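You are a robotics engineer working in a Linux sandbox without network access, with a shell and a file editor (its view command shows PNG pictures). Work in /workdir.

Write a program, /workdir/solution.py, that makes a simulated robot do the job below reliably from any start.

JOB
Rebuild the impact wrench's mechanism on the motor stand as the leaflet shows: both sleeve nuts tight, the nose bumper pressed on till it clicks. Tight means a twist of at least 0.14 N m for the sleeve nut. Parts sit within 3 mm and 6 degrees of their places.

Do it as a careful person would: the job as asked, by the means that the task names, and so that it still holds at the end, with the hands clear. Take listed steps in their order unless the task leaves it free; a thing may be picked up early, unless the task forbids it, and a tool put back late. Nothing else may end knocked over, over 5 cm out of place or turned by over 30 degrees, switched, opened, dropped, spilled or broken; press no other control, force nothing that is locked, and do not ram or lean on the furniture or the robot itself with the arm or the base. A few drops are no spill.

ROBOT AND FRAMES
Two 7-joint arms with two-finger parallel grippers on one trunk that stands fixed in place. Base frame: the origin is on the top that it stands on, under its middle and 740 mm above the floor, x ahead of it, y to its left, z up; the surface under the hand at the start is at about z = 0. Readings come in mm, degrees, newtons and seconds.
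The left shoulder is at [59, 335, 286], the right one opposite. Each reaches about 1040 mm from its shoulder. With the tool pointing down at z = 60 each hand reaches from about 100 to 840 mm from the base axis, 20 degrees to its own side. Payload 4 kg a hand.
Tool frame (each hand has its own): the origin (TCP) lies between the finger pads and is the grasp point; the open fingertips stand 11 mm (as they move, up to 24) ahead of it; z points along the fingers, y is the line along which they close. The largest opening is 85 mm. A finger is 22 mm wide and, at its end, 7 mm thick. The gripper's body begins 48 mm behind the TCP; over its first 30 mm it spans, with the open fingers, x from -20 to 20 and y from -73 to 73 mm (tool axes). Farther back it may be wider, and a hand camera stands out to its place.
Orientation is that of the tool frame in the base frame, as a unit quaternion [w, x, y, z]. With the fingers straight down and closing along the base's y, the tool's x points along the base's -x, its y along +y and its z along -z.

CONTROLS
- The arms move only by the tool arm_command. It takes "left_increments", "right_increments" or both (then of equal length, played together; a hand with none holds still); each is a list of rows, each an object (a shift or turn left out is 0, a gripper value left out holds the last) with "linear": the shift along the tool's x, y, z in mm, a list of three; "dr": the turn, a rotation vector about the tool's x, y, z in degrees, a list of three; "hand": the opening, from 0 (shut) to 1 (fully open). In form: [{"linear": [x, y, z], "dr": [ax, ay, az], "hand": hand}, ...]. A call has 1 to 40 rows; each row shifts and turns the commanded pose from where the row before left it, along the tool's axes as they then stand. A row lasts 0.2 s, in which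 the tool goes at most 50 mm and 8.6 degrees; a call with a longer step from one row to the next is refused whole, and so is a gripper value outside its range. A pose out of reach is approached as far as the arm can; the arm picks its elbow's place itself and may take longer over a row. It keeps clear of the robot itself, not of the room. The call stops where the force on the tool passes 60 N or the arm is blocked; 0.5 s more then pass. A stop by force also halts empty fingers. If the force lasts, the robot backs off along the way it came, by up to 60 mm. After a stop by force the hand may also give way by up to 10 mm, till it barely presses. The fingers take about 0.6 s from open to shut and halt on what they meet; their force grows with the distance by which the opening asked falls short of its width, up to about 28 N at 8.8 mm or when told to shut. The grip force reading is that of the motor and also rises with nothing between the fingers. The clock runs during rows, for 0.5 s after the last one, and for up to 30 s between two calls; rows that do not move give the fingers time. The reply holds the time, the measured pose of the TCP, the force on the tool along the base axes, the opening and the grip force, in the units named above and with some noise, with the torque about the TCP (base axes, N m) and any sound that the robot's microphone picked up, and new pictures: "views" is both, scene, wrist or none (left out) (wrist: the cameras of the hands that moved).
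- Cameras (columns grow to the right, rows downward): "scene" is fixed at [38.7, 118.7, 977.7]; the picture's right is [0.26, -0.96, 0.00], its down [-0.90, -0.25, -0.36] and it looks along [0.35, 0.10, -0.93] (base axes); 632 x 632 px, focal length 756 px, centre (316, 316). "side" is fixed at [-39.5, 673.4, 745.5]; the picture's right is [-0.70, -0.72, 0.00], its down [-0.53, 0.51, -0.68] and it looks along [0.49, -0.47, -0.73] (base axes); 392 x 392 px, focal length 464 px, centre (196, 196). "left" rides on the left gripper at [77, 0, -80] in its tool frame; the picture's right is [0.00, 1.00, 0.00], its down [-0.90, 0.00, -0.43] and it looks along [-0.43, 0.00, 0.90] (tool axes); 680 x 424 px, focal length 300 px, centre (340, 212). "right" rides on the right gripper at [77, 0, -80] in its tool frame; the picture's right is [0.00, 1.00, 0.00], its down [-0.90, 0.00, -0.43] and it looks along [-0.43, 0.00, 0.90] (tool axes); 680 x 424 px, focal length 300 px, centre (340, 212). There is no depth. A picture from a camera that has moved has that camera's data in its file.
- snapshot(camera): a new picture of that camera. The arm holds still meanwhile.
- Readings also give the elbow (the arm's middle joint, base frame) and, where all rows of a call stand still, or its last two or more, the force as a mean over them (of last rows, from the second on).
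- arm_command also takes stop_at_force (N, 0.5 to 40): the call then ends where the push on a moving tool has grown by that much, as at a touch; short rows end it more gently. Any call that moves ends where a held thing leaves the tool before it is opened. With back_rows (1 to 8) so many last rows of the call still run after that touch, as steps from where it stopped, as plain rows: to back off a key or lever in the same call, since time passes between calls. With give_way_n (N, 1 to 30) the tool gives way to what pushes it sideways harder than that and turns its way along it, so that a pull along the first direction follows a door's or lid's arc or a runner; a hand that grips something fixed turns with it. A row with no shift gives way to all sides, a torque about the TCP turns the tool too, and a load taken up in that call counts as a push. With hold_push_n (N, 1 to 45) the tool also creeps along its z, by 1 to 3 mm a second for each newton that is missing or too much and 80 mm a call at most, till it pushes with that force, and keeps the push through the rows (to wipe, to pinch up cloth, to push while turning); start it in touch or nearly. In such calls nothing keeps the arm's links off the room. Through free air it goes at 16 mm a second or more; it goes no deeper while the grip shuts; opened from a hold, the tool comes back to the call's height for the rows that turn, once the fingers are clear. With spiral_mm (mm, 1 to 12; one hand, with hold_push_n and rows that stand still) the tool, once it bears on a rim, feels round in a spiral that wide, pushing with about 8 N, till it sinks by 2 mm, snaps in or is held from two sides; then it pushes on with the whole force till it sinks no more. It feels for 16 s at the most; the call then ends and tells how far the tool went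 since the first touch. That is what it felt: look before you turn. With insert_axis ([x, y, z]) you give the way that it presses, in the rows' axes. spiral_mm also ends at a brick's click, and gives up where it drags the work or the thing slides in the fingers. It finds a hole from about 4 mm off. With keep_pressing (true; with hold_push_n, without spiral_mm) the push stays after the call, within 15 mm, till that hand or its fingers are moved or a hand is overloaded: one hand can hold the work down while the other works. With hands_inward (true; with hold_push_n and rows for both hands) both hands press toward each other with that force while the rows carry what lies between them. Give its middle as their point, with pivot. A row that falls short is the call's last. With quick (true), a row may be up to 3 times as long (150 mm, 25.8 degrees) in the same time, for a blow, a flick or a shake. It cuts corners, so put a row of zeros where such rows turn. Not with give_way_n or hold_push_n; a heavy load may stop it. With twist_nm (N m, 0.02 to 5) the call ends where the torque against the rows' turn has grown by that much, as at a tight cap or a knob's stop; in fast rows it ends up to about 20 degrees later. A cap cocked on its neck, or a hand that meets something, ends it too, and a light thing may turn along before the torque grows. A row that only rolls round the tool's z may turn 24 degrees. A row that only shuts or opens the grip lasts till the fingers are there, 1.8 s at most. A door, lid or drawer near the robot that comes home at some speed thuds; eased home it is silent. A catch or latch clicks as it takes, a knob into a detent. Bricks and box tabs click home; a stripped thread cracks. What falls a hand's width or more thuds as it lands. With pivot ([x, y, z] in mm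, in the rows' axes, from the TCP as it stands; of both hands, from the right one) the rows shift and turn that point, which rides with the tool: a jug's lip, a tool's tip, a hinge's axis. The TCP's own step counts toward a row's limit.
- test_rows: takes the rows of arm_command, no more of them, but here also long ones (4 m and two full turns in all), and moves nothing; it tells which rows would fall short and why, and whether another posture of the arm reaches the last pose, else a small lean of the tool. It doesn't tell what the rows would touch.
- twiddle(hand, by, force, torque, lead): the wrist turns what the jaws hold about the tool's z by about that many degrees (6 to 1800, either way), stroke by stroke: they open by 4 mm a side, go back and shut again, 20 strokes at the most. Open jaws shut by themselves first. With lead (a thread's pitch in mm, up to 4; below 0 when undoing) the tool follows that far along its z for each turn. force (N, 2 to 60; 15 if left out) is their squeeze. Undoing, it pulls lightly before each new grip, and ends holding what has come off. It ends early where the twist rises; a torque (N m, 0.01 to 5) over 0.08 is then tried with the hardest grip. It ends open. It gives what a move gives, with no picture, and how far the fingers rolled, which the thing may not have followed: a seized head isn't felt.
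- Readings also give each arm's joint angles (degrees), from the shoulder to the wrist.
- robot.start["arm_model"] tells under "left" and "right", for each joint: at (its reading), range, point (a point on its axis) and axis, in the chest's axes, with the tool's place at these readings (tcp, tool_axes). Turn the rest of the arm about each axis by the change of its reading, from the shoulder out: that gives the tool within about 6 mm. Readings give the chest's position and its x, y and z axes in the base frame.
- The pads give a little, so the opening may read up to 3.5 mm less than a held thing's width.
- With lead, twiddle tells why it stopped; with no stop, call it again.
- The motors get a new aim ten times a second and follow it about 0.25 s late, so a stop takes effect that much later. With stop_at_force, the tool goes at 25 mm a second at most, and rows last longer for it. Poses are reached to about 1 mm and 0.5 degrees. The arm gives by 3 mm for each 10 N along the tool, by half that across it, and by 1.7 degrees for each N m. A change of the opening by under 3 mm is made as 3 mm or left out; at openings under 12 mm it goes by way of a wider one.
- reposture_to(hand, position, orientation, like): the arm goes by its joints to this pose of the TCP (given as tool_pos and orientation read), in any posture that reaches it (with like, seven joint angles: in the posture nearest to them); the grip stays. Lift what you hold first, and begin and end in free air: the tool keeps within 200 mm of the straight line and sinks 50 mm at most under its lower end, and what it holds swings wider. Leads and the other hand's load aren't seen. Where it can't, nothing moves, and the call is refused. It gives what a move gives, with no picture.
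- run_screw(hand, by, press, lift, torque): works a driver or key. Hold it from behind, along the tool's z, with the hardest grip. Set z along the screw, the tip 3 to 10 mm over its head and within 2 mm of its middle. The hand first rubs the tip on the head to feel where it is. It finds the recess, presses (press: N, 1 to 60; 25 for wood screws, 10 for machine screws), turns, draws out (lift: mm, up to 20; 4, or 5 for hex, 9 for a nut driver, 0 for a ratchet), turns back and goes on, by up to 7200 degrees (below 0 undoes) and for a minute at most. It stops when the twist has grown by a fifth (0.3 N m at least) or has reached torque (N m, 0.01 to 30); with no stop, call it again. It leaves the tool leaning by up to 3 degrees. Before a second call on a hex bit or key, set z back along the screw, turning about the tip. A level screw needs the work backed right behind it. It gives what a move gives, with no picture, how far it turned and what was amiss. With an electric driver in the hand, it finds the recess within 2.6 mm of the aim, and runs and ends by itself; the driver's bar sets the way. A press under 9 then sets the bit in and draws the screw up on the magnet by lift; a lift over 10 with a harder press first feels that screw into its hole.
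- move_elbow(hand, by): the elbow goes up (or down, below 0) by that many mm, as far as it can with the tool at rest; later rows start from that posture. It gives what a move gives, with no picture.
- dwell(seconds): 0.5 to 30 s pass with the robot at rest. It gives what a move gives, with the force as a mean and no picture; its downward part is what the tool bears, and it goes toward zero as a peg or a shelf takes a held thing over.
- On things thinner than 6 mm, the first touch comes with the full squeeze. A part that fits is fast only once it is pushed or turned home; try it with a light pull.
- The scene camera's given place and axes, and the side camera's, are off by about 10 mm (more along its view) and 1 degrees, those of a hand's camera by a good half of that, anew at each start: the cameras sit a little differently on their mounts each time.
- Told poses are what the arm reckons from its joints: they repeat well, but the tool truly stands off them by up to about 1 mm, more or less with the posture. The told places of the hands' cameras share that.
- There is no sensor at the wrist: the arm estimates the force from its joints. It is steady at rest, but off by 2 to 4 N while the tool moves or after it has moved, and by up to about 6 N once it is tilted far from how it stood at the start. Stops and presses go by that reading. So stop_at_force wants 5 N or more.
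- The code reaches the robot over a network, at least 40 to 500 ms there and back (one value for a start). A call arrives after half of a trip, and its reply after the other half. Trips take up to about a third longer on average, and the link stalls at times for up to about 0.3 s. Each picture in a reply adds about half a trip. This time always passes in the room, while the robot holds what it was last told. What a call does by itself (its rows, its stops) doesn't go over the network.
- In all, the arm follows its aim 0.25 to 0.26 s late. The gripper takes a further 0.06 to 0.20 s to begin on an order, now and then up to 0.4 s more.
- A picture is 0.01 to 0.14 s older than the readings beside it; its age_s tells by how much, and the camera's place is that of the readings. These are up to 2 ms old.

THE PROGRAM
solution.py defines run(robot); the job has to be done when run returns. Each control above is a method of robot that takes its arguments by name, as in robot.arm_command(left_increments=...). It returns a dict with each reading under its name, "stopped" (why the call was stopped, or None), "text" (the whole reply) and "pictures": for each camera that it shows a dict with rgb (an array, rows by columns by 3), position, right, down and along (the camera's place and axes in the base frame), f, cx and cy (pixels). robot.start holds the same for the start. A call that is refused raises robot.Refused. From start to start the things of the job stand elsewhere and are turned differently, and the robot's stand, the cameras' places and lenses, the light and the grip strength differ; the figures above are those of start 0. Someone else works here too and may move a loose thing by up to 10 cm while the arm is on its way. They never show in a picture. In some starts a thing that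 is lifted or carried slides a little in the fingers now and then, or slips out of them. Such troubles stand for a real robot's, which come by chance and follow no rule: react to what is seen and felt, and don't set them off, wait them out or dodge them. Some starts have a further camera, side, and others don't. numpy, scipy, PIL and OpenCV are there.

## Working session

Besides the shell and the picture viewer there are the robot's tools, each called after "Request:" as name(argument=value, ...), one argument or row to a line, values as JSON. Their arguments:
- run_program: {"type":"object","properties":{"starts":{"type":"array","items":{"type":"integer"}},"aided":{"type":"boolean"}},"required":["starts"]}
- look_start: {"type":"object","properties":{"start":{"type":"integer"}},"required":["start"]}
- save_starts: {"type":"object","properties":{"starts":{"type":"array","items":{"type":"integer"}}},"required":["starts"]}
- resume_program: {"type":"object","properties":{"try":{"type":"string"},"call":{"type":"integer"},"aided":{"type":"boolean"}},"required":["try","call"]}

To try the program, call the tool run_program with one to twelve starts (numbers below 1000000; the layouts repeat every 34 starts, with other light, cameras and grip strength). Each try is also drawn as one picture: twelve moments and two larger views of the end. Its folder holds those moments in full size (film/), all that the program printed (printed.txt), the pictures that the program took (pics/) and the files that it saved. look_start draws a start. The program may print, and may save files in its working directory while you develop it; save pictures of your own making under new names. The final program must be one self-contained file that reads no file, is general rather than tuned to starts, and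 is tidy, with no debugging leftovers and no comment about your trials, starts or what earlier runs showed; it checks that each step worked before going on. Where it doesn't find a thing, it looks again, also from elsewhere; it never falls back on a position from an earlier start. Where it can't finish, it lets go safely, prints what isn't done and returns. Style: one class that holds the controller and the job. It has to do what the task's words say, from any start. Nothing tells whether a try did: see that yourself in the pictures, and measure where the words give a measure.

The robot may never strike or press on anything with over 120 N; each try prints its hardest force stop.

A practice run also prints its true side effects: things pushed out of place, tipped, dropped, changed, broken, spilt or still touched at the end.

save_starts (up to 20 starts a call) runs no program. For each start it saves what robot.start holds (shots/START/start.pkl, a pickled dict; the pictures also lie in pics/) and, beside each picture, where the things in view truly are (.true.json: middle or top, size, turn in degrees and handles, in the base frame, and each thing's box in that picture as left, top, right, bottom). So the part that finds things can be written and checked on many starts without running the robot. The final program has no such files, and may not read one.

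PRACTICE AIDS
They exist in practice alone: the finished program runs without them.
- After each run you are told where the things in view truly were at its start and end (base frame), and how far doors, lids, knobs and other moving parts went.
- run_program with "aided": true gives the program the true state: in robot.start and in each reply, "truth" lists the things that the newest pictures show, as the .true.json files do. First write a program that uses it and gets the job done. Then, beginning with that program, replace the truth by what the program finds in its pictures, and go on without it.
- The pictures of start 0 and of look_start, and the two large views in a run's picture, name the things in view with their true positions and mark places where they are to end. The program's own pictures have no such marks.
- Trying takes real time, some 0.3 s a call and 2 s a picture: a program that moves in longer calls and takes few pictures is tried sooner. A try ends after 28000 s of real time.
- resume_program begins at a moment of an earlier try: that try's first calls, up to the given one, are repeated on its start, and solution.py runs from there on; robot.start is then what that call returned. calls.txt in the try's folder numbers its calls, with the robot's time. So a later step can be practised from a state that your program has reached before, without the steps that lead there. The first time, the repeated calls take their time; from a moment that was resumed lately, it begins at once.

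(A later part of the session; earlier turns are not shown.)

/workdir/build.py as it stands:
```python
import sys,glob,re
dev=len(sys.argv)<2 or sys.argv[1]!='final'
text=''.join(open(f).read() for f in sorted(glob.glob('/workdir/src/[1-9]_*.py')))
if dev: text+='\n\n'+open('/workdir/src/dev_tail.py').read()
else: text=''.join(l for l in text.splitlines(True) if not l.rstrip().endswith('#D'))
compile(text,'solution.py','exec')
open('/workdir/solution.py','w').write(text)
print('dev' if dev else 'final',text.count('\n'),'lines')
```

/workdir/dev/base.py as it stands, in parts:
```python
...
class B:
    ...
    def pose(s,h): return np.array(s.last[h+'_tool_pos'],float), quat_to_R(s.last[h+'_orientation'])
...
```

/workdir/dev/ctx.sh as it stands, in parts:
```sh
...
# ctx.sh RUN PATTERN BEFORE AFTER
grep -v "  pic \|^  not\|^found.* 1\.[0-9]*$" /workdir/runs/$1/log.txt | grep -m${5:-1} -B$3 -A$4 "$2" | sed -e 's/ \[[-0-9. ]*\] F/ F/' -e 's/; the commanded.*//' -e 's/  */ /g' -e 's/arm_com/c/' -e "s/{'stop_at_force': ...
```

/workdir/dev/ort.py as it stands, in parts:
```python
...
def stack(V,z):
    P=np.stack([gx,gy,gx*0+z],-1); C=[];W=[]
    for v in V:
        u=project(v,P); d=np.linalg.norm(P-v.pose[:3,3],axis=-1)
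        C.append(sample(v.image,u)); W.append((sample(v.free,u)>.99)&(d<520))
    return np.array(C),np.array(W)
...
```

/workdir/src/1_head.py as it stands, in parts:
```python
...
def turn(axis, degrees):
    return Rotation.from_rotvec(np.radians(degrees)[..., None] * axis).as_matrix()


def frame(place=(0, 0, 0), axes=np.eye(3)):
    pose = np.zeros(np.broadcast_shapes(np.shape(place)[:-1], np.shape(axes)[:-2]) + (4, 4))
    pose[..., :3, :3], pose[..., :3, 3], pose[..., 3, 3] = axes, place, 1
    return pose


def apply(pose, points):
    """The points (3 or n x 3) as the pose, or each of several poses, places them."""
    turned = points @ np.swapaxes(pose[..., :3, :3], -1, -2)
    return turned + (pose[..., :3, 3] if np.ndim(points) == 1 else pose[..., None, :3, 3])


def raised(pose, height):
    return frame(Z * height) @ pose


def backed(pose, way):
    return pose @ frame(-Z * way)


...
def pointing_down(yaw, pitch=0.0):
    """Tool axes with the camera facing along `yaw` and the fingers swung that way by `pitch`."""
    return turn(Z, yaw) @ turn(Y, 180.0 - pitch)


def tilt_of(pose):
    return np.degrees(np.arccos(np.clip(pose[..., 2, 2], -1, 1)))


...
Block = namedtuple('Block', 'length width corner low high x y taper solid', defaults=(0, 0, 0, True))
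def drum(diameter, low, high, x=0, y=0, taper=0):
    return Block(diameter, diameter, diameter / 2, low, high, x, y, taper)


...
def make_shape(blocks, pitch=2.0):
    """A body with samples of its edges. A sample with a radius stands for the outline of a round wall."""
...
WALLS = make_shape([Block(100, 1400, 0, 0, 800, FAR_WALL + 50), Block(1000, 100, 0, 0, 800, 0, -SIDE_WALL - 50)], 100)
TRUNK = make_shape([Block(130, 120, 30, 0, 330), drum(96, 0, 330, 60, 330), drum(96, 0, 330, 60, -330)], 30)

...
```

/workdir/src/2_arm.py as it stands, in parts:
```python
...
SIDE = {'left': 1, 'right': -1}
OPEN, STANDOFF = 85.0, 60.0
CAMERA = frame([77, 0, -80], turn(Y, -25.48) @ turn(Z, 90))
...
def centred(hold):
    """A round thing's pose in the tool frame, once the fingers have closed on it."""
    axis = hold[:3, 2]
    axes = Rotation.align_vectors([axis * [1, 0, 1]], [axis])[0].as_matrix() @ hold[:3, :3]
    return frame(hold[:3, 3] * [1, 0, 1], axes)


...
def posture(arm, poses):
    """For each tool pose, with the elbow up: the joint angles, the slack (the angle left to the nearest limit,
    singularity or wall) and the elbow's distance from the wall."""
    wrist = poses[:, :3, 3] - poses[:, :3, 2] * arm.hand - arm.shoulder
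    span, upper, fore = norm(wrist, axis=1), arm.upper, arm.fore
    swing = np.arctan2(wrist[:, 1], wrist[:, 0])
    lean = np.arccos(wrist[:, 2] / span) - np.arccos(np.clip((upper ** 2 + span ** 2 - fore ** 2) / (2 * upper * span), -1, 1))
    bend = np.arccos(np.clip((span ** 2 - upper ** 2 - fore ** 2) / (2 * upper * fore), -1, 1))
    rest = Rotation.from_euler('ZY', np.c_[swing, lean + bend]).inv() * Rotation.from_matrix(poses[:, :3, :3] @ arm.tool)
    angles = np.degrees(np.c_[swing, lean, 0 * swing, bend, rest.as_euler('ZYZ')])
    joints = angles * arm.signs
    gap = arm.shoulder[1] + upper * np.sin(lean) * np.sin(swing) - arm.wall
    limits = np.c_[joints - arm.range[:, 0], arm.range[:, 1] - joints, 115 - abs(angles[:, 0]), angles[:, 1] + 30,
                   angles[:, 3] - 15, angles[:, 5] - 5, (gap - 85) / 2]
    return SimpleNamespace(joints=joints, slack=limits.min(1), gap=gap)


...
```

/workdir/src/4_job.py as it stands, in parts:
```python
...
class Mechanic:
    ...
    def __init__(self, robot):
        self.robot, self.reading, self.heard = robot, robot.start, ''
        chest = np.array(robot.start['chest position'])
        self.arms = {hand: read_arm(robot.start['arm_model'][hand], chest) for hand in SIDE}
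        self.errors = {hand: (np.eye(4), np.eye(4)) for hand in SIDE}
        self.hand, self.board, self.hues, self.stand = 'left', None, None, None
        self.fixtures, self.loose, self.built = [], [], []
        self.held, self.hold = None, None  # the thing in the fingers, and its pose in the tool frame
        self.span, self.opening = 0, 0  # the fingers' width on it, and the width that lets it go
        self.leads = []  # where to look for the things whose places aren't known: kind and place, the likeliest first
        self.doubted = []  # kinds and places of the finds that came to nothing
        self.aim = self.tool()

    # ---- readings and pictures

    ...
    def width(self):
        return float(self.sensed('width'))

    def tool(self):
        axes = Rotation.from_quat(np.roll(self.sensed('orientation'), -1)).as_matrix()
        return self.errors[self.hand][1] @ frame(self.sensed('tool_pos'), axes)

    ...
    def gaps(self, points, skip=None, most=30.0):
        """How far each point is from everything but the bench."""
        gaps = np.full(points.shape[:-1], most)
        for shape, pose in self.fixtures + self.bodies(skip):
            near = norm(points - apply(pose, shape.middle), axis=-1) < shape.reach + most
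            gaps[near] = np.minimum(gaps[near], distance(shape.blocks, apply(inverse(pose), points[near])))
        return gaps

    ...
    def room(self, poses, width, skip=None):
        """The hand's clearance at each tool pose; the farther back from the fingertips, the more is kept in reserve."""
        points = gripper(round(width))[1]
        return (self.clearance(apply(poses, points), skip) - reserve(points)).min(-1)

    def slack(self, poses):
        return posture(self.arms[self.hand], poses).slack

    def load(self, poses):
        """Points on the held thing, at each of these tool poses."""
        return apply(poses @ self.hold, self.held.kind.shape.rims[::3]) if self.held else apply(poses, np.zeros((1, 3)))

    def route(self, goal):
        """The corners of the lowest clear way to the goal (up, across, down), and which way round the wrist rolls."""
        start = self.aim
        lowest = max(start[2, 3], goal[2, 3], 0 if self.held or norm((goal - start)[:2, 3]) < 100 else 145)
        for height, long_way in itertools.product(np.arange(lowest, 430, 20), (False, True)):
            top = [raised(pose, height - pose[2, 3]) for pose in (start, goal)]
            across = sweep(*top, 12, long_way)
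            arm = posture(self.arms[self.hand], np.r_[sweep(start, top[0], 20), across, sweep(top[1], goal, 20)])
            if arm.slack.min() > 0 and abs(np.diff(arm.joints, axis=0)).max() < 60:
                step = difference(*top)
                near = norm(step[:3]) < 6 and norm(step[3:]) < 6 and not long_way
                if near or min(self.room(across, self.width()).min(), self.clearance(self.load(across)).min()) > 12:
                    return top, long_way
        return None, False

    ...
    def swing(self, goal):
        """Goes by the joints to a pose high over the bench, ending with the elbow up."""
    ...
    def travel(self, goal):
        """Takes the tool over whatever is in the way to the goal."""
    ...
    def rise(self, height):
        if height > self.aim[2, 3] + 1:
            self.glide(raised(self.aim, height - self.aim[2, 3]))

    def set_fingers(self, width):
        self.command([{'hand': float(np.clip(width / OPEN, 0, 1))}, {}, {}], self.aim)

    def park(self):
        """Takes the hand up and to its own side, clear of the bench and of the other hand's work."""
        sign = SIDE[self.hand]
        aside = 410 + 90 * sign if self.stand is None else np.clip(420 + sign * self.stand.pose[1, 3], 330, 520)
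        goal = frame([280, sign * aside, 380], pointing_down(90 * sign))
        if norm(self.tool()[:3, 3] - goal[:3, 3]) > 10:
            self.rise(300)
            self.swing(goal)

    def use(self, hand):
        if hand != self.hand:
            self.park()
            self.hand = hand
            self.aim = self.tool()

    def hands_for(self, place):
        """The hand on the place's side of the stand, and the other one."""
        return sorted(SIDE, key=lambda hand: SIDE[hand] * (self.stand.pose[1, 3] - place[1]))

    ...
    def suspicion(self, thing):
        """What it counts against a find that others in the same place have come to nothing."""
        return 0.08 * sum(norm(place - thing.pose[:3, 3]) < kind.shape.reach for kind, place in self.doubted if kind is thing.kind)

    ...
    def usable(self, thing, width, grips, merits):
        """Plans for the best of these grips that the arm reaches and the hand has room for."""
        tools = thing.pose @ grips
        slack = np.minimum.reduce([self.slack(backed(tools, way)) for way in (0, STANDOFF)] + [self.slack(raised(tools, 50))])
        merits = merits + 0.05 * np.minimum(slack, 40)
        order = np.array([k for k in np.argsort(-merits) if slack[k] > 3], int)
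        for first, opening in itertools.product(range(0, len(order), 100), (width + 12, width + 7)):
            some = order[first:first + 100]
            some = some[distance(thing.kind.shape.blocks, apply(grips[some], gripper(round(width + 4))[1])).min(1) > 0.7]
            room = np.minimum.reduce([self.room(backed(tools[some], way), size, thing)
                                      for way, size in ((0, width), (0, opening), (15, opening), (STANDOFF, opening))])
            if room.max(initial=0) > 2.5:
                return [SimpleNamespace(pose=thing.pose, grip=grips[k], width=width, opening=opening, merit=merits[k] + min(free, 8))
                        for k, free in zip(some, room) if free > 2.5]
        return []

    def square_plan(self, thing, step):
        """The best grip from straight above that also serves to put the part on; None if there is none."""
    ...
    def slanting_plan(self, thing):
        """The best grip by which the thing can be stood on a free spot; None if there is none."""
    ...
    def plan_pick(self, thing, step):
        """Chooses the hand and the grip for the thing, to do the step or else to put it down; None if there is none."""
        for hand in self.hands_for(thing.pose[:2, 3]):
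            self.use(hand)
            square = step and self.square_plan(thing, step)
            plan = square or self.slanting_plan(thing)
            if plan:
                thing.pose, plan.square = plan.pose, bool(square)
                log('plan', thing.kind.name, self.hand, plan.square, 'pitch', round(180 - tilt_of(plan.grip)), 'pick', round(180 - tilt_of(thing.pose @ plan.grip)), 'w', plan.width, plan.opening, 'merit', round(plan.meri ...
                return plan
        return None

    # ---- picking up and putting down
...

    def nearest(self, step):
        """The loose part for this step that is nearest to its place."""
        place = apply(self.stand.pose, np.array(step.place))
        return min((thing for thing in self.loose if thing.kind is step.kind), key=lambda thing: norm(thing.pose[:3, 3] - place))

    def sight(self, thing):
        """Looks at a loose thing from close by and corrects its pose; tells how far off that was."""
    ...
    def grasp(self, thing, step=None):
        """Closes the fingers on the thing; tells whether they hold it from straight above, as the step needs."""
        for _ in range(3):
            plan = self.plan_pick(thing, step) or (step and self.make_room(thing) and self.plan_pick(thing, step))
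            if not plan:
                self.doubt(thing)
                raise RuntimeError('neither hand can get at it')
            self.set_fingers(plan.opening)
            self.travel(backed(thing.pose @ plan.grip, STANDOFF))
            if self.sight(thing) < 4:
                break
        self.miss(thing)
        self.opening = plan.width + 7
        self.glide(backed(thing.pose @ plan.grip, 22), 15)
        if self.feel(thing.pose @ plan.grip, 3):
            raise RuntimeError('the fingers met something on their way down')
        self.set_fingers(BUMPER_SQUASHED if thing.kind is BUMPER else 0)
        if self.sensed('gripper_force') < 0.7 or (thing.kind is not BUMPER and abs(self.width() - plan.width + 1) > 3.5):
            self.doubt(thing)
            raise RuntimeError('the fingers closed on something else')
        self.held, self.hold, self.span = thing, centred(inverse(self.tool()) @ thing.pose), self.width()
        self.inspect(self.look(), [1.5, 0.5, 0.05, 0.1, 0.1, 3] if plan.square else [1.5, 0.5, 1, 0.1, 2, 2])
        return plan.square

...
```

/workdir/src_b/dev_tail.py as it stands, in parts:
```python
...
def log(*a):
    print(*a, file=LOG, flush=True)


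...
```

View /workdir/start0/pics/000_side.png

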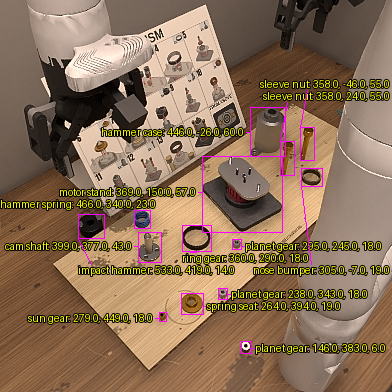

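```bash
cd /workdir && rm -rf src_c && cp -r src src_c && python3 - <<'E'
def sub(p,*pairs):
    s=open(p).read()
    for a,b in pairs:
        assert s.count(a)==1,(s.count(a),a)
        s=s.replace(a,b)
    open(p,'w').write(s)
sub('src/1_head.py',("""TRUNK = make_shape([Block(130, 120, 30, 0, 330), drum(96, 0, 330, 60, 330), drum(96, 0, 330, 60, -330)], 30)""",
"""TRUNK = make_shape([Block(130, 120, 30, 0, 330)]
                   + [drum(*column, 60, y) for column in ((96, 0, 200), (130, 200, 360)) for y in (-332, 332)], 30)"""))
sub('src/2_arm.py',
("""    singularity or wall) and the elbow's distance from the wall.\"\"\"""","""    singularity or wall), the elbow's distance from the wall, and two points of the forearm's lower half.\"\"\""""),
("""    gap = arm.shoulder[1] + upper * np.sin(lean) * np.sin(swing) - arm.wall
""","""    elbow = upper * np.c_[np.sin(lean) * np.cos(swing), np.sin(lean) * np.sin(swing), np.cos(lean)]
    gap = arm.shoulder[1] + elbow[:, 1] - arm.wall
    forearm = arm.shoulder + np.stack([wrist + share * (elbow - wrist) for share in (0.25, 0.45)], 1)
"""),
("slack=limits.min(1), gap=gap)","slack=limits.min(1), gap=gap, forearm=forearm)"),
("OPEN, STANDOFF = 85.0, 60.0","OPEN, STANDOFF, PARKED = 85.0, 60.0, 970.0"))
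sub('src/4_job.py',
("""        self.aim = self.tool()

    # ---- readings""","""        self.tried = []  # the tool poses of the grips that were set out for since the last one that held
        self.aim = self.tool()

    # ---- readings"""),
("""        return posture(self.arms[self.hand], poses).slack
""","""        \"\"\"How easily the arm reaches each tool pose, with its forearm clear of everything.\"\"\"
        arm = posture(self.arms[self.hand], poses)
        return np.minimum(arm.slack, self.gaps(arm.forearm, most=100.0).min(1) - 55)
"""),
("""    def park(self):
        \"\"\"Takes the hand up and to its own side, clear of the bench and of the other hand's work.\"\"\"
        sign = SIDE[self.hand]
        aside = 410 + 90 * sign if self.stand is None else np.clip(420 + sign * self.stand.pose[1, 3], 330, 520)
        goal = frame([280, sign * aside, 380], pointing_down(90 * sign))
        if norm(self.tool()[:3, 3] - goal[:3, 3]) > 10:
            self.rise(300)
            self.swing(goal)

    def use(self, hand):
        if hand != self.hand:
            self.park()
            self.hand = hand
            self.aim = self.tool()
""","""    def stand_by(self):
        \"\"\"Takes the hand to its waiting place, over its own side of the bench.\"\"\"
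        self.rise(300)
        self.swing(frame([330, 330 * SIDE[self.hand], 380], pointing_down(90 * SIDE[self.hand])))

    def park(self):
        \"\"\"Raises the arm so far that the other one can work all over the bench.\"\"\"
        if self.aim[2, 3] < PARKED - 20:
            self.stand_by()
            self.swing(frame([450, 320 * SIDE[self.hand], PARKED], turn(Y, -90) @ pointing_down(90 * SIDE[self.hand])))

    def use(self, hand):
        if hand != self.hand:
            self.park()
            self.hand = hand
            self.aim = self.tool()
        if self.aim[2, 3] > 600:
            self.stand_by()
"""),
("""        merits = merits + 0.05 * np.minimum(slack, 40)
""","""        alike = sum(norm((tools - tool)[:, :3] * [20, 20, 20, 1], axis=(1, 2)) < 12 for tool in self.tried)
        merits = merits + 0.05 * np.minimum(slack, 40) - 4 * alike
"""),
("""        for hand in self.hands_for(thing.pose[:2, 3]):
            self.use(hand)
            square = step and self.square_plan(thing, step)
            plan = square or self.slanting_plan(thing)
            if plan:
                thing.pose, plan.square = plan.pose, bool(square)
                log('plan', thing.kind.name, self.hand, plan.square, 'pitch', round(180 - tilt_of(plan.grip)), 'pick', round(180 - tilt_of(thing.pose @ plan.grip)), 'w', plan.width, plan.opening, 'merit', round(plan.merit, 1))  #D
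                return plan
        return None
""","""        working, hands = self.hand, self.hands_for(thing.pose[:2, 3])
        for hand in reversed(hands) if len(self.tried) % 4 == 3 else hands:
            self.hand = hand
            square = step and self.square_plan(thing, step)
            plan = square or self.slanting_plan(thing)
            self.hand = working
            if plan:
                thing.pose, plan.hand, plan.square = plan.pose, hand, bool(square)
                log('plan', thing.kind.name, hand, plan.square, 'pitch', round(180 - tilt_of(plan.grip)), 'pick', round(180 - tilt_of(thing.pose @ plan.grip)), 'w', plan.width, plan.opening, 'merit', round(plan.merit, 1))  #D
                return plan
        return None
"""),
("""            self.set_fingers(plan.opening)
            self.travel(backed(thing.pose @ plan.grip, STANDOFF))
            if self.sight(thing) < 4:
                break
""","""            self.use(plan.hand)
            self.tried.append(thing.pose @ plan.grip)
            self.set_fingers(plan.opening)
            self.travel(backed(thing.pose @ plan.grip, STANDOFF))
            if self.sight(thing) < 4 and self.room(thing.pose @ plan.grip, plan.opening, thing) > 1.5:
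                break
            self.tried.pop()
"""),
("""        self.held, self.hold, self.span = thing, centred(inverse(self.tool()) @ thing.pose), self.width()
""","""        self.held, self.hold, self.span, self.tried = thing, centred(inverse(self.tool()) @ thing.pose), self.width(), []
"""))
E
grep -n "repostu" runs/022_start12/log.txt | head -8 | cut -c1-170; python3 build.py
```

```text
3:   > 14.7 l repostu 0  [280.  499.5 379.6] [ 0.  -0.5 -0.4 -0.3  0.   0.2] F [-0.1, 0.1, -0.4] Tz -0.17 w 85.3 0.2 j [-33, -5, 4, 98, 0, 87, 128]  
4:   > 17.9 r repostu 0  [ 469.9 -300.1  270.2] [-0.1 -0.1  0.2  0.  -0.2  0.1] F [0.2, 1.0, 1.6] Tz 0.06 w 85.3 0.0 j [1, 19, -1, 90, -2, 75, 153]  
5:   > 20.1 r repostu 0  [ 450.3 -179.5  259.9] [ 0.3  0.5 -0.1 -0.   0.1 -0.1] F [-0.3, 0.4, 1.3] Tz -0.03 w 85.3 0.0 j [16, 22, -3, 88, -3, 77, 152]  
6:   > 22.3 r repostu 0  [430.7 -39.6 249.4] [ 0.7  0.4 -0.6 -0.1  0.   0.2] F [1.2, 2.4, 0.5] Tz -0.03 w 85.3 0.1 j [34, 36, -3, 69, -2, 90, 164]  
7:   > 27.9 r repostu 0  [330.5  20.4 249.9] [ 0.5  0.4 -0.1 -0.3  0.1 -0. ] F [1.9, 3.4, 3.3] Tz 0.21 w 85.3 0.0 j [36, 14, -1, 108, -29, 50, 80]  
8:   > 35.6 r repostu 0  [249.9 -60.  239.9] [-0.1  0.  -0.1 -0.1  0.   0. ] F [0.6, 1.6, 1.0] Tz -0.09 w 85.3 0.1 j [61, -3, -4, 127, 17, 41, -47]  
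9:   > 39.1 r repostu 0  [ 249.6 -109.9  240.2] [-0.4  0.1  0.2  0.2  0.1 -0. ] F [1.4, 1.4, 0.4] Tz -0.17 w 85.3 0.0 j [58, 1, -4, 120, 14, 58, -89]  
10:   > 44.2 r repostu 0  [ 299.9 -239.6  249.9] [-0.1  0.4 -0.1  0.  -0.2 -0.1] F [-0.8, 1.2, 2.5] Tz 0.09 w 85.3 0.1 j [25, -3, 4, 121, 0, 62, -16]  
dev 1634 lines
```

Request:
run_program(
  starts=[16,19,21,23],
)

```text
start 16: the program ran to its end; ended at 1331 s after 540 calls; force stops 0; side effects: none; picture: runs/024_start16/film.png
truly, at the start (base frame, mm): motor stand middle [310.0, 138.0, 57.0], turned 103.0 degrees; sun gear middle [241.0, 323.0, 18.0], turned -89.0 degrees; planet gear middle [215.0, 171.0, 18.0], turned 40.0 degrees; planet gear middle [262.0, 356.0, 18.0], turned -116.0 degrees; planet gear middle [162.0, 352.0, 6.0], turned 156.0 degrees; ring gear middle [308.0, 259.0, 18.0], turned -90.0 degrees; cam shaft middle [308.0, 349.0, 43.0], turned -90.0 degrees; spring seat middle [276.0, 464.0, 19.0], turned 80.0 degrees; hammer spring middle [423.0, 295.0, 23.0], turned -81.0 degrees; impact hammer middle [401.0, 349.0, 26.0], turned -90.0 degrees; square drive anvil middle [202.0, -86.0, 37.0], turned -118.0 degrees; bronze bushing middle [167.0, 70.0, 12.0], turned -108.0 degrees; hammer case middle [396.0, -76.0, 60.0], turned -90.0 degrees; sleeve nut middle [308.0, -26.0, 55.0], turned -90.0 degrees; sleeve nut middle [308.0, -96.0, 55.0], turned -90.0 degrees; nose bumper middle [160.0, -146.0, 13.0], turned -69.0 degrees
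truly, at the end (base frame, mm): motor stand middle [310.0, 138.0, 57.0], turned 103.0 degrees; planet gear middle [296.0, 135.0, 88.0], turned 103.0 degrees; planet gear middle [314.0, 152.0, 88.0], turned -22.0 degrees; ring gear middle [310.0, 138.0, 88.0], turned -8.0 degrees; cam shaft middle [311.0, 138.0, 125.0], turned 103.0 degrees; spring seat middle [311.0, 138.0, 106.0], turned 104.0 degrees; hammer spring middle [311.0, 137.0, 115.0], turned 138.0 degrees; impact hammer middle [311.0, 138.0, 140.0], turned -76.0 degrees; square drive anvil middle [310.0, 138.0, 172.0], turned -78.0 degrees; bronze bushing middle [310.0, 138.0, 161.0], turned 61.0 degrees; hammer case middle [310.0, 138.0, 130.0], turned -77.0 degrees; sleeve nut middle [320.0, 93.0, 131.0], turned -40.0 degrees; sleeve nut middle [300.0, 183.0, 131.0], turned -10.0 degrees; nose bumper middle [310.0, 138.0, 173.0], turned 175.0 degrees
planet gear: it is no longer where it was
Done.

start 19: the program ran to its end; ended at 1336 s after 511 calls; force stops 0; side effects: none; picture: runs/024_start19/film.png
truly, at the start (base frame, mm): motor stand middle [359.0, 54.0, 57.0], turned -63.0 degrees; sun gear middle [285.0, 281.0, 18.0], turned -63.0 degrees; planet gear middle [375.0, 373.0, 18.0], turned -129.0 degrees; planet gear middle [211.0, 314.0, 6.0], turned 128.0 degrees; planet gear middle [245.0, 355.0, 18.0], turned -150.0 degrees; ring gear middle [374.0, 201.0, 18.0], turned 171.0 degrees; cam shaft middle [358.0, 299.0, 43.0], turned -90.0 degrees; spring seat middle [307.0, 382.0, 19.0], turned -25.0 degrees; hammer spring middle [489.0, 127.0, 23.0], turned -49.0 degrees; impact hammer middle [478.0, 280.0, 26.0], turned -179.0 degrees; square drive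 anvil middle [259.0, -340.0, 10.0], turned 59.0 degrees; bronze bushing middle [279.0, -103.0, 18.0], turned 157.0 degrees; hammer case middle [446.0, -126.0, 60.0], turned -90.0 degrees; sleeve nut middle [358.0, -76.0, 55.0], turned -90.0 degrees; sleeve nut middle [358.0, -146.0, 55.0], turned -90.0 degrees; nose bumper middle [181.0, -64.0, 7.0], turned 143.0 degrees
truly, at the end (base frame, mm): motor stand middle [359.0, 54.0, 57.0], turned -64.0 degrees; planet gear middle [359.0, 39.0, 88.0], turned 128.0 degrees; planet gear middle [372.0, 60.0, 88.0], turned -57.0 degrees; planet gear middle [347.0, 62.0, 88.0], turned 128.0 degrees; ring gear middle [360.0, 53.0, 88.0], turned 68.0 degrees; cam shaft middle [360.0, 54.0, 125.0], turned -64.0 degrees; spring seat middle [360.0, 54.0, 106.0], turned 95.0 degrees; hammer spring middle [360.0, 55.0, 115.0], turned -49.0 degrees; impact hammer middle [360.0, 54.0, 140.0], turned 115.0 degrees; square drive anvil middle [360.0, 54.0, 172.0], turned -63.0 degrees; bronze bushing middle [359.0, 54.0, 161.0], turned 108.0 degrees; hammer case middle [359.0, 54.0, 130.0], turned -64.0 degrees; sleeve nut middle [339.0, 95.0, 131.0], turned -179.0 degrees; sleeve nut middle [380.0, 13.0, 131.0], turned 161.0 degrees; nose bumper middle [359.0, 54.0, 173.0], turned 173.0 degrees
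spring seat: the fingers closed on something else
Done.

start 21: the program ran to its end; ended at 1130 s after 446 calls; force stops 0; side effects: none; picture: runs/024_start21/film.png
truly, at the start (base frame, mm): motor stand middle [381.0, -136.0, 57.0], turned -90.0 degrees; sun gear middle [269.0, 56.0, 18.0], turned 98.0 degrees; planet gear middle [172.0, 25.0, 6.0], turned 80.0 degrees; planet gear middle [262.0, -42.0, 18.0], turned -17.0 degrees; planet gear middle [214.0, 144.0, 6.0], turned -77.0 degrees; ring gear middle [356.0, 21.0, 18.0], turned 52.0 degrees; cam shaft middle [376.0, 99.0, 43.0], turned 94.0 degrees; spring seat middle [341.0, 195.0, 19.0], turned -112.0 degrees; hammer spring middle [481.0, -182.0, 23.0], turned 47.0 degrees; impact hammer middle [459.0, 76.0, 26.0], turned -55.0 degrees; square drive anvil middle [342.0, -448.0, 37.0], turned 7.0 degrees; bronze bushing middle [244.0, -297.0, 18.0], turned 124.0 degrees; hammer case middle [445.0, -286.0, 60.0], turned -118.0 degrees; sleeve nut middle [358.0, -276.0, 55.0], turned -90.0 degrees; sleeve nut middle [358.0, -346.0, 55.0], turned -90.0 degrees; nose bumper middle [221.0, -473.0, 16.0], turned 49.0 degrees
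truly, at the end (base frame, mm): motor stand middle [381.0, -136.0, 57.0], turned -90.0 degrees; planet gear middle [396.0, -136.0, 88.0], turned -94.0 degrees; planet gear middle [374.0, -148.0, 88.0], turned -105.0 degrees; ring gear middle [381.0, -136.0, 88.0], turned -17.0 degrees; cam shaft middle [381.0, -136.0, 125.0], turned 30.0 degrees; spring seat middle [382.0, -135.0, 106.0], turned -167.0 degrees; hammer spring middle [382.0, -135.0, 115.0], turned 151.0 degrees; impact hammer middle [382.0, -135.0, 140.0], turned -88.0 degrees; square drive anvil middle [382.0, -135.0, 172.0], turned 90.0 degrees; bronze bushing middle [382.0, -135.0, 161.0], turned -37.0 degrees; hammer case middle [382.0, -136.0, 130.0], turned 90.0 degrees; sleeve nut middle [381.0, -90.0, 131.0], turned -97.0 degrees; sleeve nut middle [381.0, -182.0, 131.0], turned 137.0 degrees; nose bumper middle [382.0, -136.0, 173.0], turned 86.0 degrees
Done.

start 23: the program ran to its end; ended at 553 s after 175 calls; force stops 0; side effects: none; picture: runs/024_start23/film.png
truly, at the start (base frame, mm): motor stand middle [381.0, -36.0, 57.0], turned -90.0 degrees; sun gear middle [163.0, 143.0, 6.0], turned 178.0 degrees; planet gear middle [267.0, 190.0, 18.0], turned 72.0 degrees; planet gear middle [370.0, 339.0, 6.0], turned 22.0 degrees; planet gear middle [340.0, 333.0, 8.0], turned -1.0 degrees; ring gear middle [405.0, 114.0, 18.0], turned 173.0 degrees; cam shaft middle [442.0, 214.0, 43.0], turned 153.0 degrees; spring seat middle [84.0, 139.0, 7.0], turned -94.0 degrees; hammer spring middle [479.0, -68.0, 23.0], turned -158.0 degrees; impact hammer middle [474.0, 58.0, 26.0], turned 87.0 degrees; square drive anvil middle [289.0, -79.0, 37.0], turned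 32.0 degrees; bronze bushing middle [299.0, -142.0, 18.0], turned 180.0 degrees; hammer case middle [446.0, -226.0, 60.0], turned -90.0 degrees; sleeve nut middle [358.0, -176.0, 55.0], turned -90.0 degrees; sleeve nut middle [358.0, -246.0, 55.0], turned -90.0 degrees; nose bumper middle [220.0, -350.0, 16.0], turned 165.0 degrees
truly, at the end (base frame, mm): motor stand middle [381.0, -36.0, 57.0], turned -90.0 degrees; sun gear middle [381.0, -36.0, 88.0], turned 47.0 degrees; planet gear middle [396.0, -36.0, 88.0], turned 153.0 degrees; planet gear middle [370.0, 339.0, 6.0], turned 22.0 degrees; planet gear middle [340.0, 333.0, 8.0], turned -1.0 degrees; ring gear middle [405.0, 114.0, 18.0], turned 173.0 degrees; cam shaft middle [442.0, 214.0, 43.0], turned 153.0 degrees; spring seat middle [84.0, 139.0, 7.0], turned -94.0 degrees; hammer spring middle [479.0, -68.0, 23.0], turned -158.0 degrees; impact hammer middle [474.0, 58.0, 26.0], turned 87.0 degrees; square drive anvil middle [289.0, -79.0, 37.0], turned 32.0 degrees; bronze bushing middle [299.0, -142.0, 18.0], turned 180.0 degrees; hammer case middle [446.0, -226.0, 60.0], turned -90.0 degrees; sleeve nut middle [358.0, -176.0, 55.0], turned -90.0 degrees; sleeve nut middle [358.0, -246.0, 55.0], turned -90.0 degrees; nose bumper middle [220.0, -350.0, 16.0], turned 165.0 degrees
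planet gear: the fingers closed on something else
planet gear: it is no longer where it was
planet gear: it found no way there; nothing moved
planet gear: it found no way there; nothing moved
planet gear: it found no way there; nothing moved
planet gear: it found no way there; nothing moved
planet gear: it found no way there; nothing moved
planet gear: it found no way there; nothing moved
planet gear: it found no way there; nothing moved
planet gear: it found no way there; nothing moved
planet gear: it found no way there; nothing moved
planet gear: it found no way there; nothing moved
planet gear: it found no way there; nothing moved
Not put on: planet gear, planet gear, ring gear, cam shaft, spring seat, hammer spring, impact hammer, anvil, bronze bushing, hammer case, sleeve nut, sleeve nut, nose bumper
```

```bash
cd /workdir; grep "^found\|^board" runs/024_start23/log.txt | head -18; grep -v "  pic \|^  not" runs/024_start23/log.txt | grep -m1 -B12 -A62 "closed on something" | sed -e 's/; the commanded.*//' -e 's/ \[[-0-9. ]*\] F/ F/' -e 's/  */ /g' | cut -c1-170
```

```text
board [366.22 -36.07   0.  ]
found ring gear [405.3 114.   18.1] 0 1.33
found spring seat [ 83.5 139.5   6.5] 0 1.29
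found hammer spring [479.8 -68.3  22.3] 0 1.22
found motor stand [381.4 -36.3  55.5] 0 1.19
found cam shaft [442.3 214.3  43. ] 0 1.1
found sun gear [163.3 142.4   6. ] 0 1.07
found planet gear [369.9 339.4   6. ] 0 1.06
found planet gear [267.  190.2  18. ] 0 1.05
found bronze bushing [ 299.3 -142.5   17.5] 0 1.03
found impact hammer [474.1  58.   26.5] 0 0.98
found sleeve nut [ 358.3 -245.7   55. ] 0 0.95
found sleeve nut [ 358.6 -176.4   55. ] 0 0.93
found anvil [289.2 -79.3  36.5] 0 0.88
found hammer case [ 446.3 -226.2   60. ] 0 0.84
found nose bumper [ 220.4 -350.5   15.2] 29 0.69
found planet gear [340.3 336.1   6. ] 0 0.67
found planet gear [278.3  98.8  18. ] 0 0.97
on stand [(-0.1, 0.78), (9.5, 0.22), (16.4, -0.0)]

===== planet gear
plan planet gear left False pitch 10 pick 10 w 14.9 26.9 merit 13.9
 > 208.8 l arm_com 3 [376.3 -30.1 156.1] F [0.4, -0.2, -0.8] Tz -0.07 w 26.8 0.0 j [36, 33, -19, 92, 13, 56, 0] 
travel [278.53 181.91 101.5 ] 156 False
 > 211.1 l arm_com 7 [277.7 181.6 156. ] F [0.6, -1.5, 0.4] Tz -0.01 w 26.8 0.1 j [22, 15, -14, 123, 5, 52, -4] 
 > 212.5 l arm_com 3 [278. 180.8 101.2] F [-0.3, -1.2, 1.4] Tz 0.11 w 26.8 0.1 j [24, 23, -13, 127, 8, 41, -7] 
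sight planet gear [-0.07 -0.48 -0. -0. -0. -0.15] 0.91 0.93
 > 214.4 l arm_com 3 [272.4 184.7 64.1] F [0.3, -0.7, 0.5] Tz 0.02 w 26.8 0.1 j [26, 28, -11, 130, 10, 33, -9] 
 > 216.8 l arm_com 8 {'stop_at_force': 7} [269.9 187.5 42.7] F [-0.3, -1.5, -0.3] Tz 0.07 w 26.8 0.0 j [27, 32, -10, 132, 11, 28, -10] 
 > 218.4 l arm_com 3 [270. 187.4 42.7] F [-0.3, -1.5, -0.3] Tz 0.07 w 0.0 32.8 j [27, 32, -10, 132, 11, 28, -10] 
!!! the fingers closed on something else 
 > 220.2 l arm_com 3 [269.9 187.4 42.7] F [-0.3, -1.4, -0.4] Tz 0.07 w 22.1 0.0 j [27, 32, -10, 132, 11, 28, -10] 
 > 222.2 l arm_com 6 [275.8 182. 87.2] F [0.4, -0.4, 0.1] Tz 0.03 w 22.1 0.2 j [25, 25, -13, 128, 8, 38, -8] 
travel [238.41 169.76 154.71] 155 False
 > 223.7 l arm_com 3 [275.9 182.1 156. ] F [0.1, 0.6, 0.8] Tz 0.11 w 22.1 0.1 j [22, 15, -15, 123, 5, 52, -4] 
 > 227.5 l arm_com 15 [238.3 169.6 154.9] F [0.8, -0.6, -1.3] Tz 0.02 w 22.1 0.0 j [7, 8, -38, 134, 8, 40, 94] 
 > 228.6 l move_el 0 {'by': 100} [238.3 168.9 155.2] F [0.6, -0.5, -1.5] Tz -0.02 w 22.1 0.1 j [7, 8, -38, 134, 8, 40, 93] 
travel [286.94 161.2 154.71] 155 False
 > 232.3 l arm_com 12 [286.9 161. 155.2] F [-1.1, -0.6, 0.0] Tz 0.11 w 22.1 0.1 j [19, 12, -20, 128, 6, 41, 12] 
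travel [295.5 209.73 154.71] 155 False
 > 236.0 l arm_com 12 [295.2 209.4 154.4] F [-0.3, -0.9, 1.0] Tz 0.13 w 22.1 0.1 j [24, 8, -3, 131, 0, 40, -62] 
travel [246.96 218.29 154.71] 155 False
 > 239.7 l arm_com 12 [246.7 218. 154.8] F [-1.2, 0.0, 1.0] Tz 0.13 w 22.1 0.1 j [34, 2, 4, 138, 0, 39, -155] 
found planet gear [278.3 98.8 18. ] 0 0.97
plan planet gear left True pitch 0 pick 0 w 15.7 27.7 merit 7.7
 > 242.6 l arm_com 3 [246.9 218. 154.7] F [-1.3, 0.1, 1.1] Tz 0.12 w 28.1 0.0 j [34, 2, 4, 138, 0, 39, -155] 
travel [278.32 98.75 100.16] 155 False
 > 245.2 l arm_com 5 [278.7 99.5 154.8] F [0.3, -0.7, 0.3] Tz 0.02 w 28.1 0.1 j [41, 15, -6, 122, 2, 43, -139] 
 > 247.3 l arm_com 3 [278.4 99. 100.8] F [0.0, -0.6, 0.4] Tz -0.04 w 28.1 0.0 j [43, 22, -5, 127, 3, 32, -140] 
sight planet gear [ 0.07 0.23 -0. 0. 0. -0.11] 0.82 0.83
 > 249.1 l arm_com 3 [278.6 98.7 62.3] F [-1.1, -1.7, 0.1] Tz 0.14 w 28.1 0.0 j [44, 28, -4, 129, 4, 24, -140] 
 > 251.5 l arm_com 8 {'stop_at_force': 7} [278.9 98.5 40.3] F [-0.6, -0.8, 1.5] Tz 0.15 w 28.1 0.1 j [44, 31, -3, 130, 4, 19, -140] 
 > 253.5 l arm_com 3 [278.9 98.5 40.2] F [-0.6, -0.9, 1.4] Tz 0.16 w 15.6 40.2 j [44, 31, -3, 130, 4, 19, -140] 
in hand [-0.35 -0.14 -0. -0. -0. -0.02] 0.29
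 > 255.3 l arm_com 3 [278.4 98.7 60.1] F [-0.2, -1.2, 0.3] Tz 0.09 w 15.6 41.0 j [44, 28, -3, 129, 4, 23, -140] 
placing 180 3.6
travel [396.04 -36.04 156.26] 156 True
 > 257.1 l arm_com 4 [278.7 99. 156.5] F [0.2, 1.2, -0.5] Tz 0.08 w 15.6 40.5 j [43, 14, -4, 122, 1, 43, -137] 
 > 261.9 l arm_com 20 [347.6 19.9 156.1] F [0.4, -2.1, 1.2] Tz 0.01 w 15.6 41.1 j [18, 32, -42, 103, 26, 55, -3] 
 > 265.6 l arm_com 14 [395.9 -36.4 156. ] F [0.0, -2.0, 0.3] Tz 0.15 w 15.6 40.9 j [13, 52, -66, 88, 49, 73, 94] 
 > 268.8 l move_el 0 {'by': 100} [396.2 -36.2 156.5] F [0.2, -1.9, -0.8] Tz 0.14 w 15.6 40.8 j [48, 34, 0, 89, 0, 57, 132] 
in hand [ 0.03 -0.12 -0. -0. -0. 0.03] 0.33
 slid? [-0.6 -0.06 -0.6 -0. -4.55 0.01] 0.43 False
stand [-0.19 -0.37 0. -0. 0. -0.14] 0.62
 > 271.4 l arm_com 6 {'stop_at_force': 7} [396.2 -35.5 135.7] F [-0.9, 0.3, 1.6] Tz 0.13 w 15.6 40.5 j [47, 35, 0, 91, 0, 54, 133] 
travel [395.87 -36.33 136.22] 136 False
in hand [ 0.07 0.01 -0. -0. -0. 0.01] 0.32
 slid? [ 1.19 -0.03 -0.66 0. 7.25 -0.02] 0.3 False
stand [-0.12 0.17 0. -0. 0. -0.07] 0.54
travel [395.83 -36.19 135.22] 136 False
 > 275.2 l arm_com 12 {'stop_at_force': 7} [395.7 -36.2 110.4] F [-2.7, 1.8, 6.9] Tz 0.06 w 15.6 40.5 j [47, 38, -1, 92, 0, 50, 132] 
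down at 0.2
 > 277.2 l arm_com 3 [395.7 -36.2 110.4] F [-1.1, 0.5, 0.4] Tz 0.06 w 22.8 0.1 j [47, 38, -1, 92, 0, 50, 132] 
 > 279.1 l arm_com 6 [396.2 -35.2 153. ] F [-1.1, -0.8, 0.5] Tz -0.04 w 22.8 0.1 j [46, 34, -1, 90, 1, 56, 132] 
on stand [(-0.1, 0.38), (15.8, 0.14)]

===== planet gear
plan planet gear left False pitch 30 pick 30 w 14.9 21.9 merit 6.4
 > 286.2 l arm_com 3 [396.2 -35.4 152.7] F [-1.1, -0.8, 0.6] Tz -0.04 w 22.8 0.0 j [46, 34, -1, 89, 1, 56, 132] 
travel [335.1 300.77 82.76] 155 False
 > 289.8 l arm_com 14 [336.3 301.1 153.2] F [1.3, -1.7, 2.1] Tz 0.15 w 22.3 0.0 j [64, 22, 38, 128, 21, 47, 54] 
 > 291.4 l move_el 0 {'by': 100} [336.4 301.2 153.2] F [0.8, -0.8, 2.1] Tz 0.08 w 22.3 0.0 j [54, 20, 24, 128, 26, 49, 48] 
 > 293.0 l arm_com 4 [335.8 301.8 81.4] F [-0.2, -0.1, 1.9] Tz 0.05 w 22.3 0.1 j [53, 32, 24, 132, 28, 34, 42] 
sight planet gear [ 0.71 -1.24 -0.01 -0. -0. 0.03] 0.41 0.09
!!! it is no longer where it was 
 > 295.4 l arm_com 6 [332.8 278.5 120.3] F [1.7, -1.3, 1.3] Tz 0.25 w 22.3 0.0 j [56, 26, 22, 128, 25, 44, 43] 
travel [328.35 303.31 154.71] 155 False
 > 296.7 l arm_com 2 [332. 278.9 153.6] F [0.5, -2.2, 2.4] Tz 0.11 w 22.3 0.2 j [56, 21, 21, 126, 25, 51, 45] 
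 > 298.7 l arm_com 6 [329.1 303.8 154.4] F [0.6, -1.0, 0.6] Tz 0.1 w 22.3 0.0 j [13, 9, 8, 130, -2, 41, 106] 
travel [373.02 324.14 154.71] 155 False
 > 302.4 l arm_com 12 [374. 324.2 154.2] F [0.1, -1.9, -0.5] Tz 0.14 w 22.3 0.0 j [20, 14, 23, 124, -8, 43, 29] 
travel [352.19 368.8 154.71] 155 False
 > 306.0 l arm_com 12 [352.8 369.5 154. ] F [-0.2, -2.0, 0.7] Tz 0.12 w 22.3 0.0 j [30, 14, 46, 128, -15, 43, -44] 
```

```bash
cd /workdir && grep -v "  pic " runs/024_start23/log.txt | grep -m1 -A24 "306.0 l" | sed -e 's/; the commanded.*//' -e 's/ \[[-0-9. ]*\] F/ F/' -e 's/  */ /g' | cut -c1-170; ls runs/024_start23/*.pk | tail -5; python3 - <<'E'
import json,glob
for f in glob.glob('/workdir/shots/23/pics/*.true.json'):
    for t in json.load(open(f))['things']:
        if 'planet' in t['name']: print({k:v for k,v in t.items() if k!='box'})
    break
E
n=$(ls runs/024_start23/*round.pk | tail -1 | xargs basename); python3 dev/sh.py 024_start23 ${n%.pk} -f -s 1020 -c 1 && python3 - <<'E'
import cv2,numpy as np
im=cv2.imread('/workdir/pics/m.png'); h=636; n=im.shape[0]//h
cv2.imwrite('/workdir/pics/m.png',np.hstack([im[k*h+200:k*h+440,360:660] for k in range(n)]))
E
```

```text
 > 306.0 l arm_com 12 [352.8 369.5 154. ] F [-0.2, -2.0, 0.7] Tz 0.12 w 22.3 0.0 j [30, 14, 46, 128, -15, 43, -44] 
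 > 307.9 l move_el 0 {'by': 100} [353. 369.5 154. ] F [0.9, -2.9, 0.6] Tz 0.05 w 22.3 0.1 j [13, 12, 25, 127, -8, 42, -53] 
travel [307.52 347.98 154.71] 155 False
 > 311.6 l arm_com 12 [308.4 348.7 153.2] F [0.5, -0.1, 0.6] Tz 0.05 w 22.3 0.0 j [32, 7, 40, 135, -7, 40, -147] 
 > 312.7 l move_el 0 {'by': 100} [308.5 348.8 153.2] F [0.6, -0.1, 0.6] Tz 0.06 w 22.3 0.1 j [32, 7, 40, 135, -7, 40, -146] 
found planet gear [340.3 333.4 7.2] 88 0.63
plan planet gear right False pitch 90 pick 15 w 14.9 21.9 merit -2.4
 > 338.5 l arm_com 5 [307.7 347.9 299.8] F [0.6, -1.1, -1.0] Tz 0.16 w 22.8 0.0 j [35, -10, 33, 116, 6, 72, -164] 
 > 352.2 l repostu 0 [330.3 330.3 380.1] F [-0.4, -1.5, 0.1] Tz 0.04 w 22.3 0.2 j [5, -6, 5, 99, 1, 87, 89] 
 > 355.8 l repostu 0 [450.7 319.9 970.5] F [-1.0, -0.6, 1.5] Tz -0.02 w 22.3 0.1 j [8, -11, 1, 42, 8, 59, 86] 
 > 359.4 r repostu 0 [ 330. -330.1 379.9] F [-0.2, -1.5, 0.2] Tz 0.13 w 85.2 0.0 j [3, -6, 3, 99, 0, 87, 90] 
 > 361.4 r arm_com 3 [ 329.9 -330.1 379.7] F [-0.4, -1.5, 0.1] Tz 0.13 w 22.3 0.1 j [3, -6, 3, 99, 0, 87, 90] 
travel [318.59 339.55 88.31] None False
!!! it found no way there; nothing moved 
plan planet gear right False pitch 90 pick 15 w 14.9 21.9 merit -6.4
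 > 383.9 r arm_com 3 [ 329.9 -330.1 379.7] F [-0.3, -1.6, 0.2] Tz 0.11 w 22.3 0.0 j [3, -6, 3, 99, 0, 87, 90] 
travel [318.59 339.55 88.31] None False
!!! it found no way there; nothing moved 
plan planet gear right False pitch 90 pick 15 w 14.9 21.9 merit -10.4
 > 392.5 r arm_com 3 [ 329.9 -330.1 379.7] F [-0.4, -1.6, 0.1] Tz 0.11 w 22.3 0.0 j [3, -6, 3, 99, 0, 87, 90] 
travel [318.59 339.55 88.31] None False
!!! it found no way there; nothing moved 
plan planet gear right False pitch 90 pick 15 w 14.9 21.9 merit -14.4
 > 415.1 r arm_com 3 [ 329.9 -330.1 379.7] F [-0.4, -1.4, 0.1] Tz 0.09 w 22.3 0.1 j [3, -6, 3, 99, 0, 87, 90] 
travel [318.59 339.55 88.31] None False
runs/024_start23/018_hand.pk
runs/024_start23/019_stand.pk
runs/024_start23/020_sits.pk
runs/024_start23/021_sight.pk
runs/024_start23/022_round.pk
{'name': 'planet gear', 'centre': [267.0, 190.0, 18.0], 'size': [15.0, 16.0, 12.0], 'yaw': 72.0, 'tilt': 0, 'foot_top_z': [12.0, 24.0]}
{'name': 'planet gear', 'centre': [370.0, 339.0, 6.0], 'size': [15.0, 16.0, 12.0], 'yaw': 22.0, 'tilt': 0, 'foot_top_z': [0.0, 12.0]}
{'name': 'planet gear', 'centre': [340.0, 333.0, 8.0], 'size': [15.0, 16.0, 12.0], 'yaw': -1.0, 'tilt': 90, 'foot_top_z': [-3.0, 19.0]}
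```

View /workdir/pics/m.png

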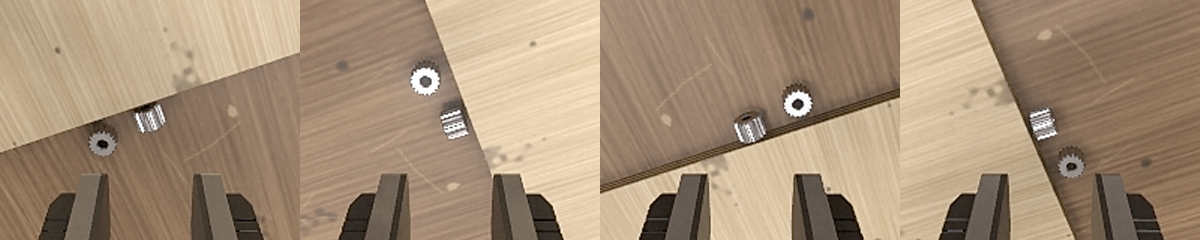

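```bash
cd /workdir && cat > dev/sub.py <<'E'
def sub(p,*pairs):
    p='/workdir/src/'+p
    s=open(p).read()
    for a,b in pairs:
        assert s.count(a)==1,(s.count(a),a)
        s=s.replace(a,b)
    open(p,'w').write(s)
E
python3 - <<'E'
exec(open('/workdir/dev/sub.py').read())
sub('4_job.py',
("""    def route(self, goal):""","""    def ceiling(self, pose):
        \"\"\"The height to which the arm can take the tool straight up from this pose.\"\"\"
        reached = posture(self.arms[self.hand], raised(pose, np.arange(10, 450, 10)[:, None])).slack > 2
        return pose[2, 3] + 10 * np.cumprod(reached).sum()

    def route(self, goal):"""),
("""        for height, long_way in itertools.product(np.arange(lowest, 430, 20), (False, True)):
            top = [raised(pose, height - pose[2, 3]) for pose in (start, goal)]
""","""        for height, long_way in itertools.product(np.arange(lowest, 430, 20), (False, True)):
            top = [raised(pose, min(height, self.ceiling(pose)) - pose[2, 3]) for pose in (start, goal)]
"""),
("""    def nearest(self, step):
        \"\"\"The loose part for this step that is nearest to its place.\"\"\"
        place = apply(self.stand.pose, np.array(step.place))
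        return min((thing for thing in self.loose if thing.kind is step.kind), key=lambda thing: norm(thing.pose[:3, 3] - place))
""","""    def nearest(self, step):
        \"\"\"The loose part for this step that is nearest to its place; fallen and troublesome ones come last.\"\"\"
        place = apply(self.stand.pose, np.array(step.place))
        return min((thing for thing in self.loose if thing.kind is step.kind),
                   key=lambda thing: norm(thing.pose[:3, 3] - place) + 400 * (tilt_of(thing.pose) > 5) + 2000 * self.suspicion(thing))
"""))
E
python3 build.py; grep -h "^travel.*None" runs/02[2-4]*/log.txt | sort | uniq -c | sort -rn | head -20
```

```text
dev 1640 lines
     11 travel [183.89 344.79  84.78] None False
     10 travel [318.59 339.55  88.31] None False
      1 travel [460.28  97.83  96.64] None False
      1 travel [318.63 336.55  88.21] None False
      1 travel [224.97 141.15 100.08] None False
      1 travel [199.59  43.53 101.61] None False
```

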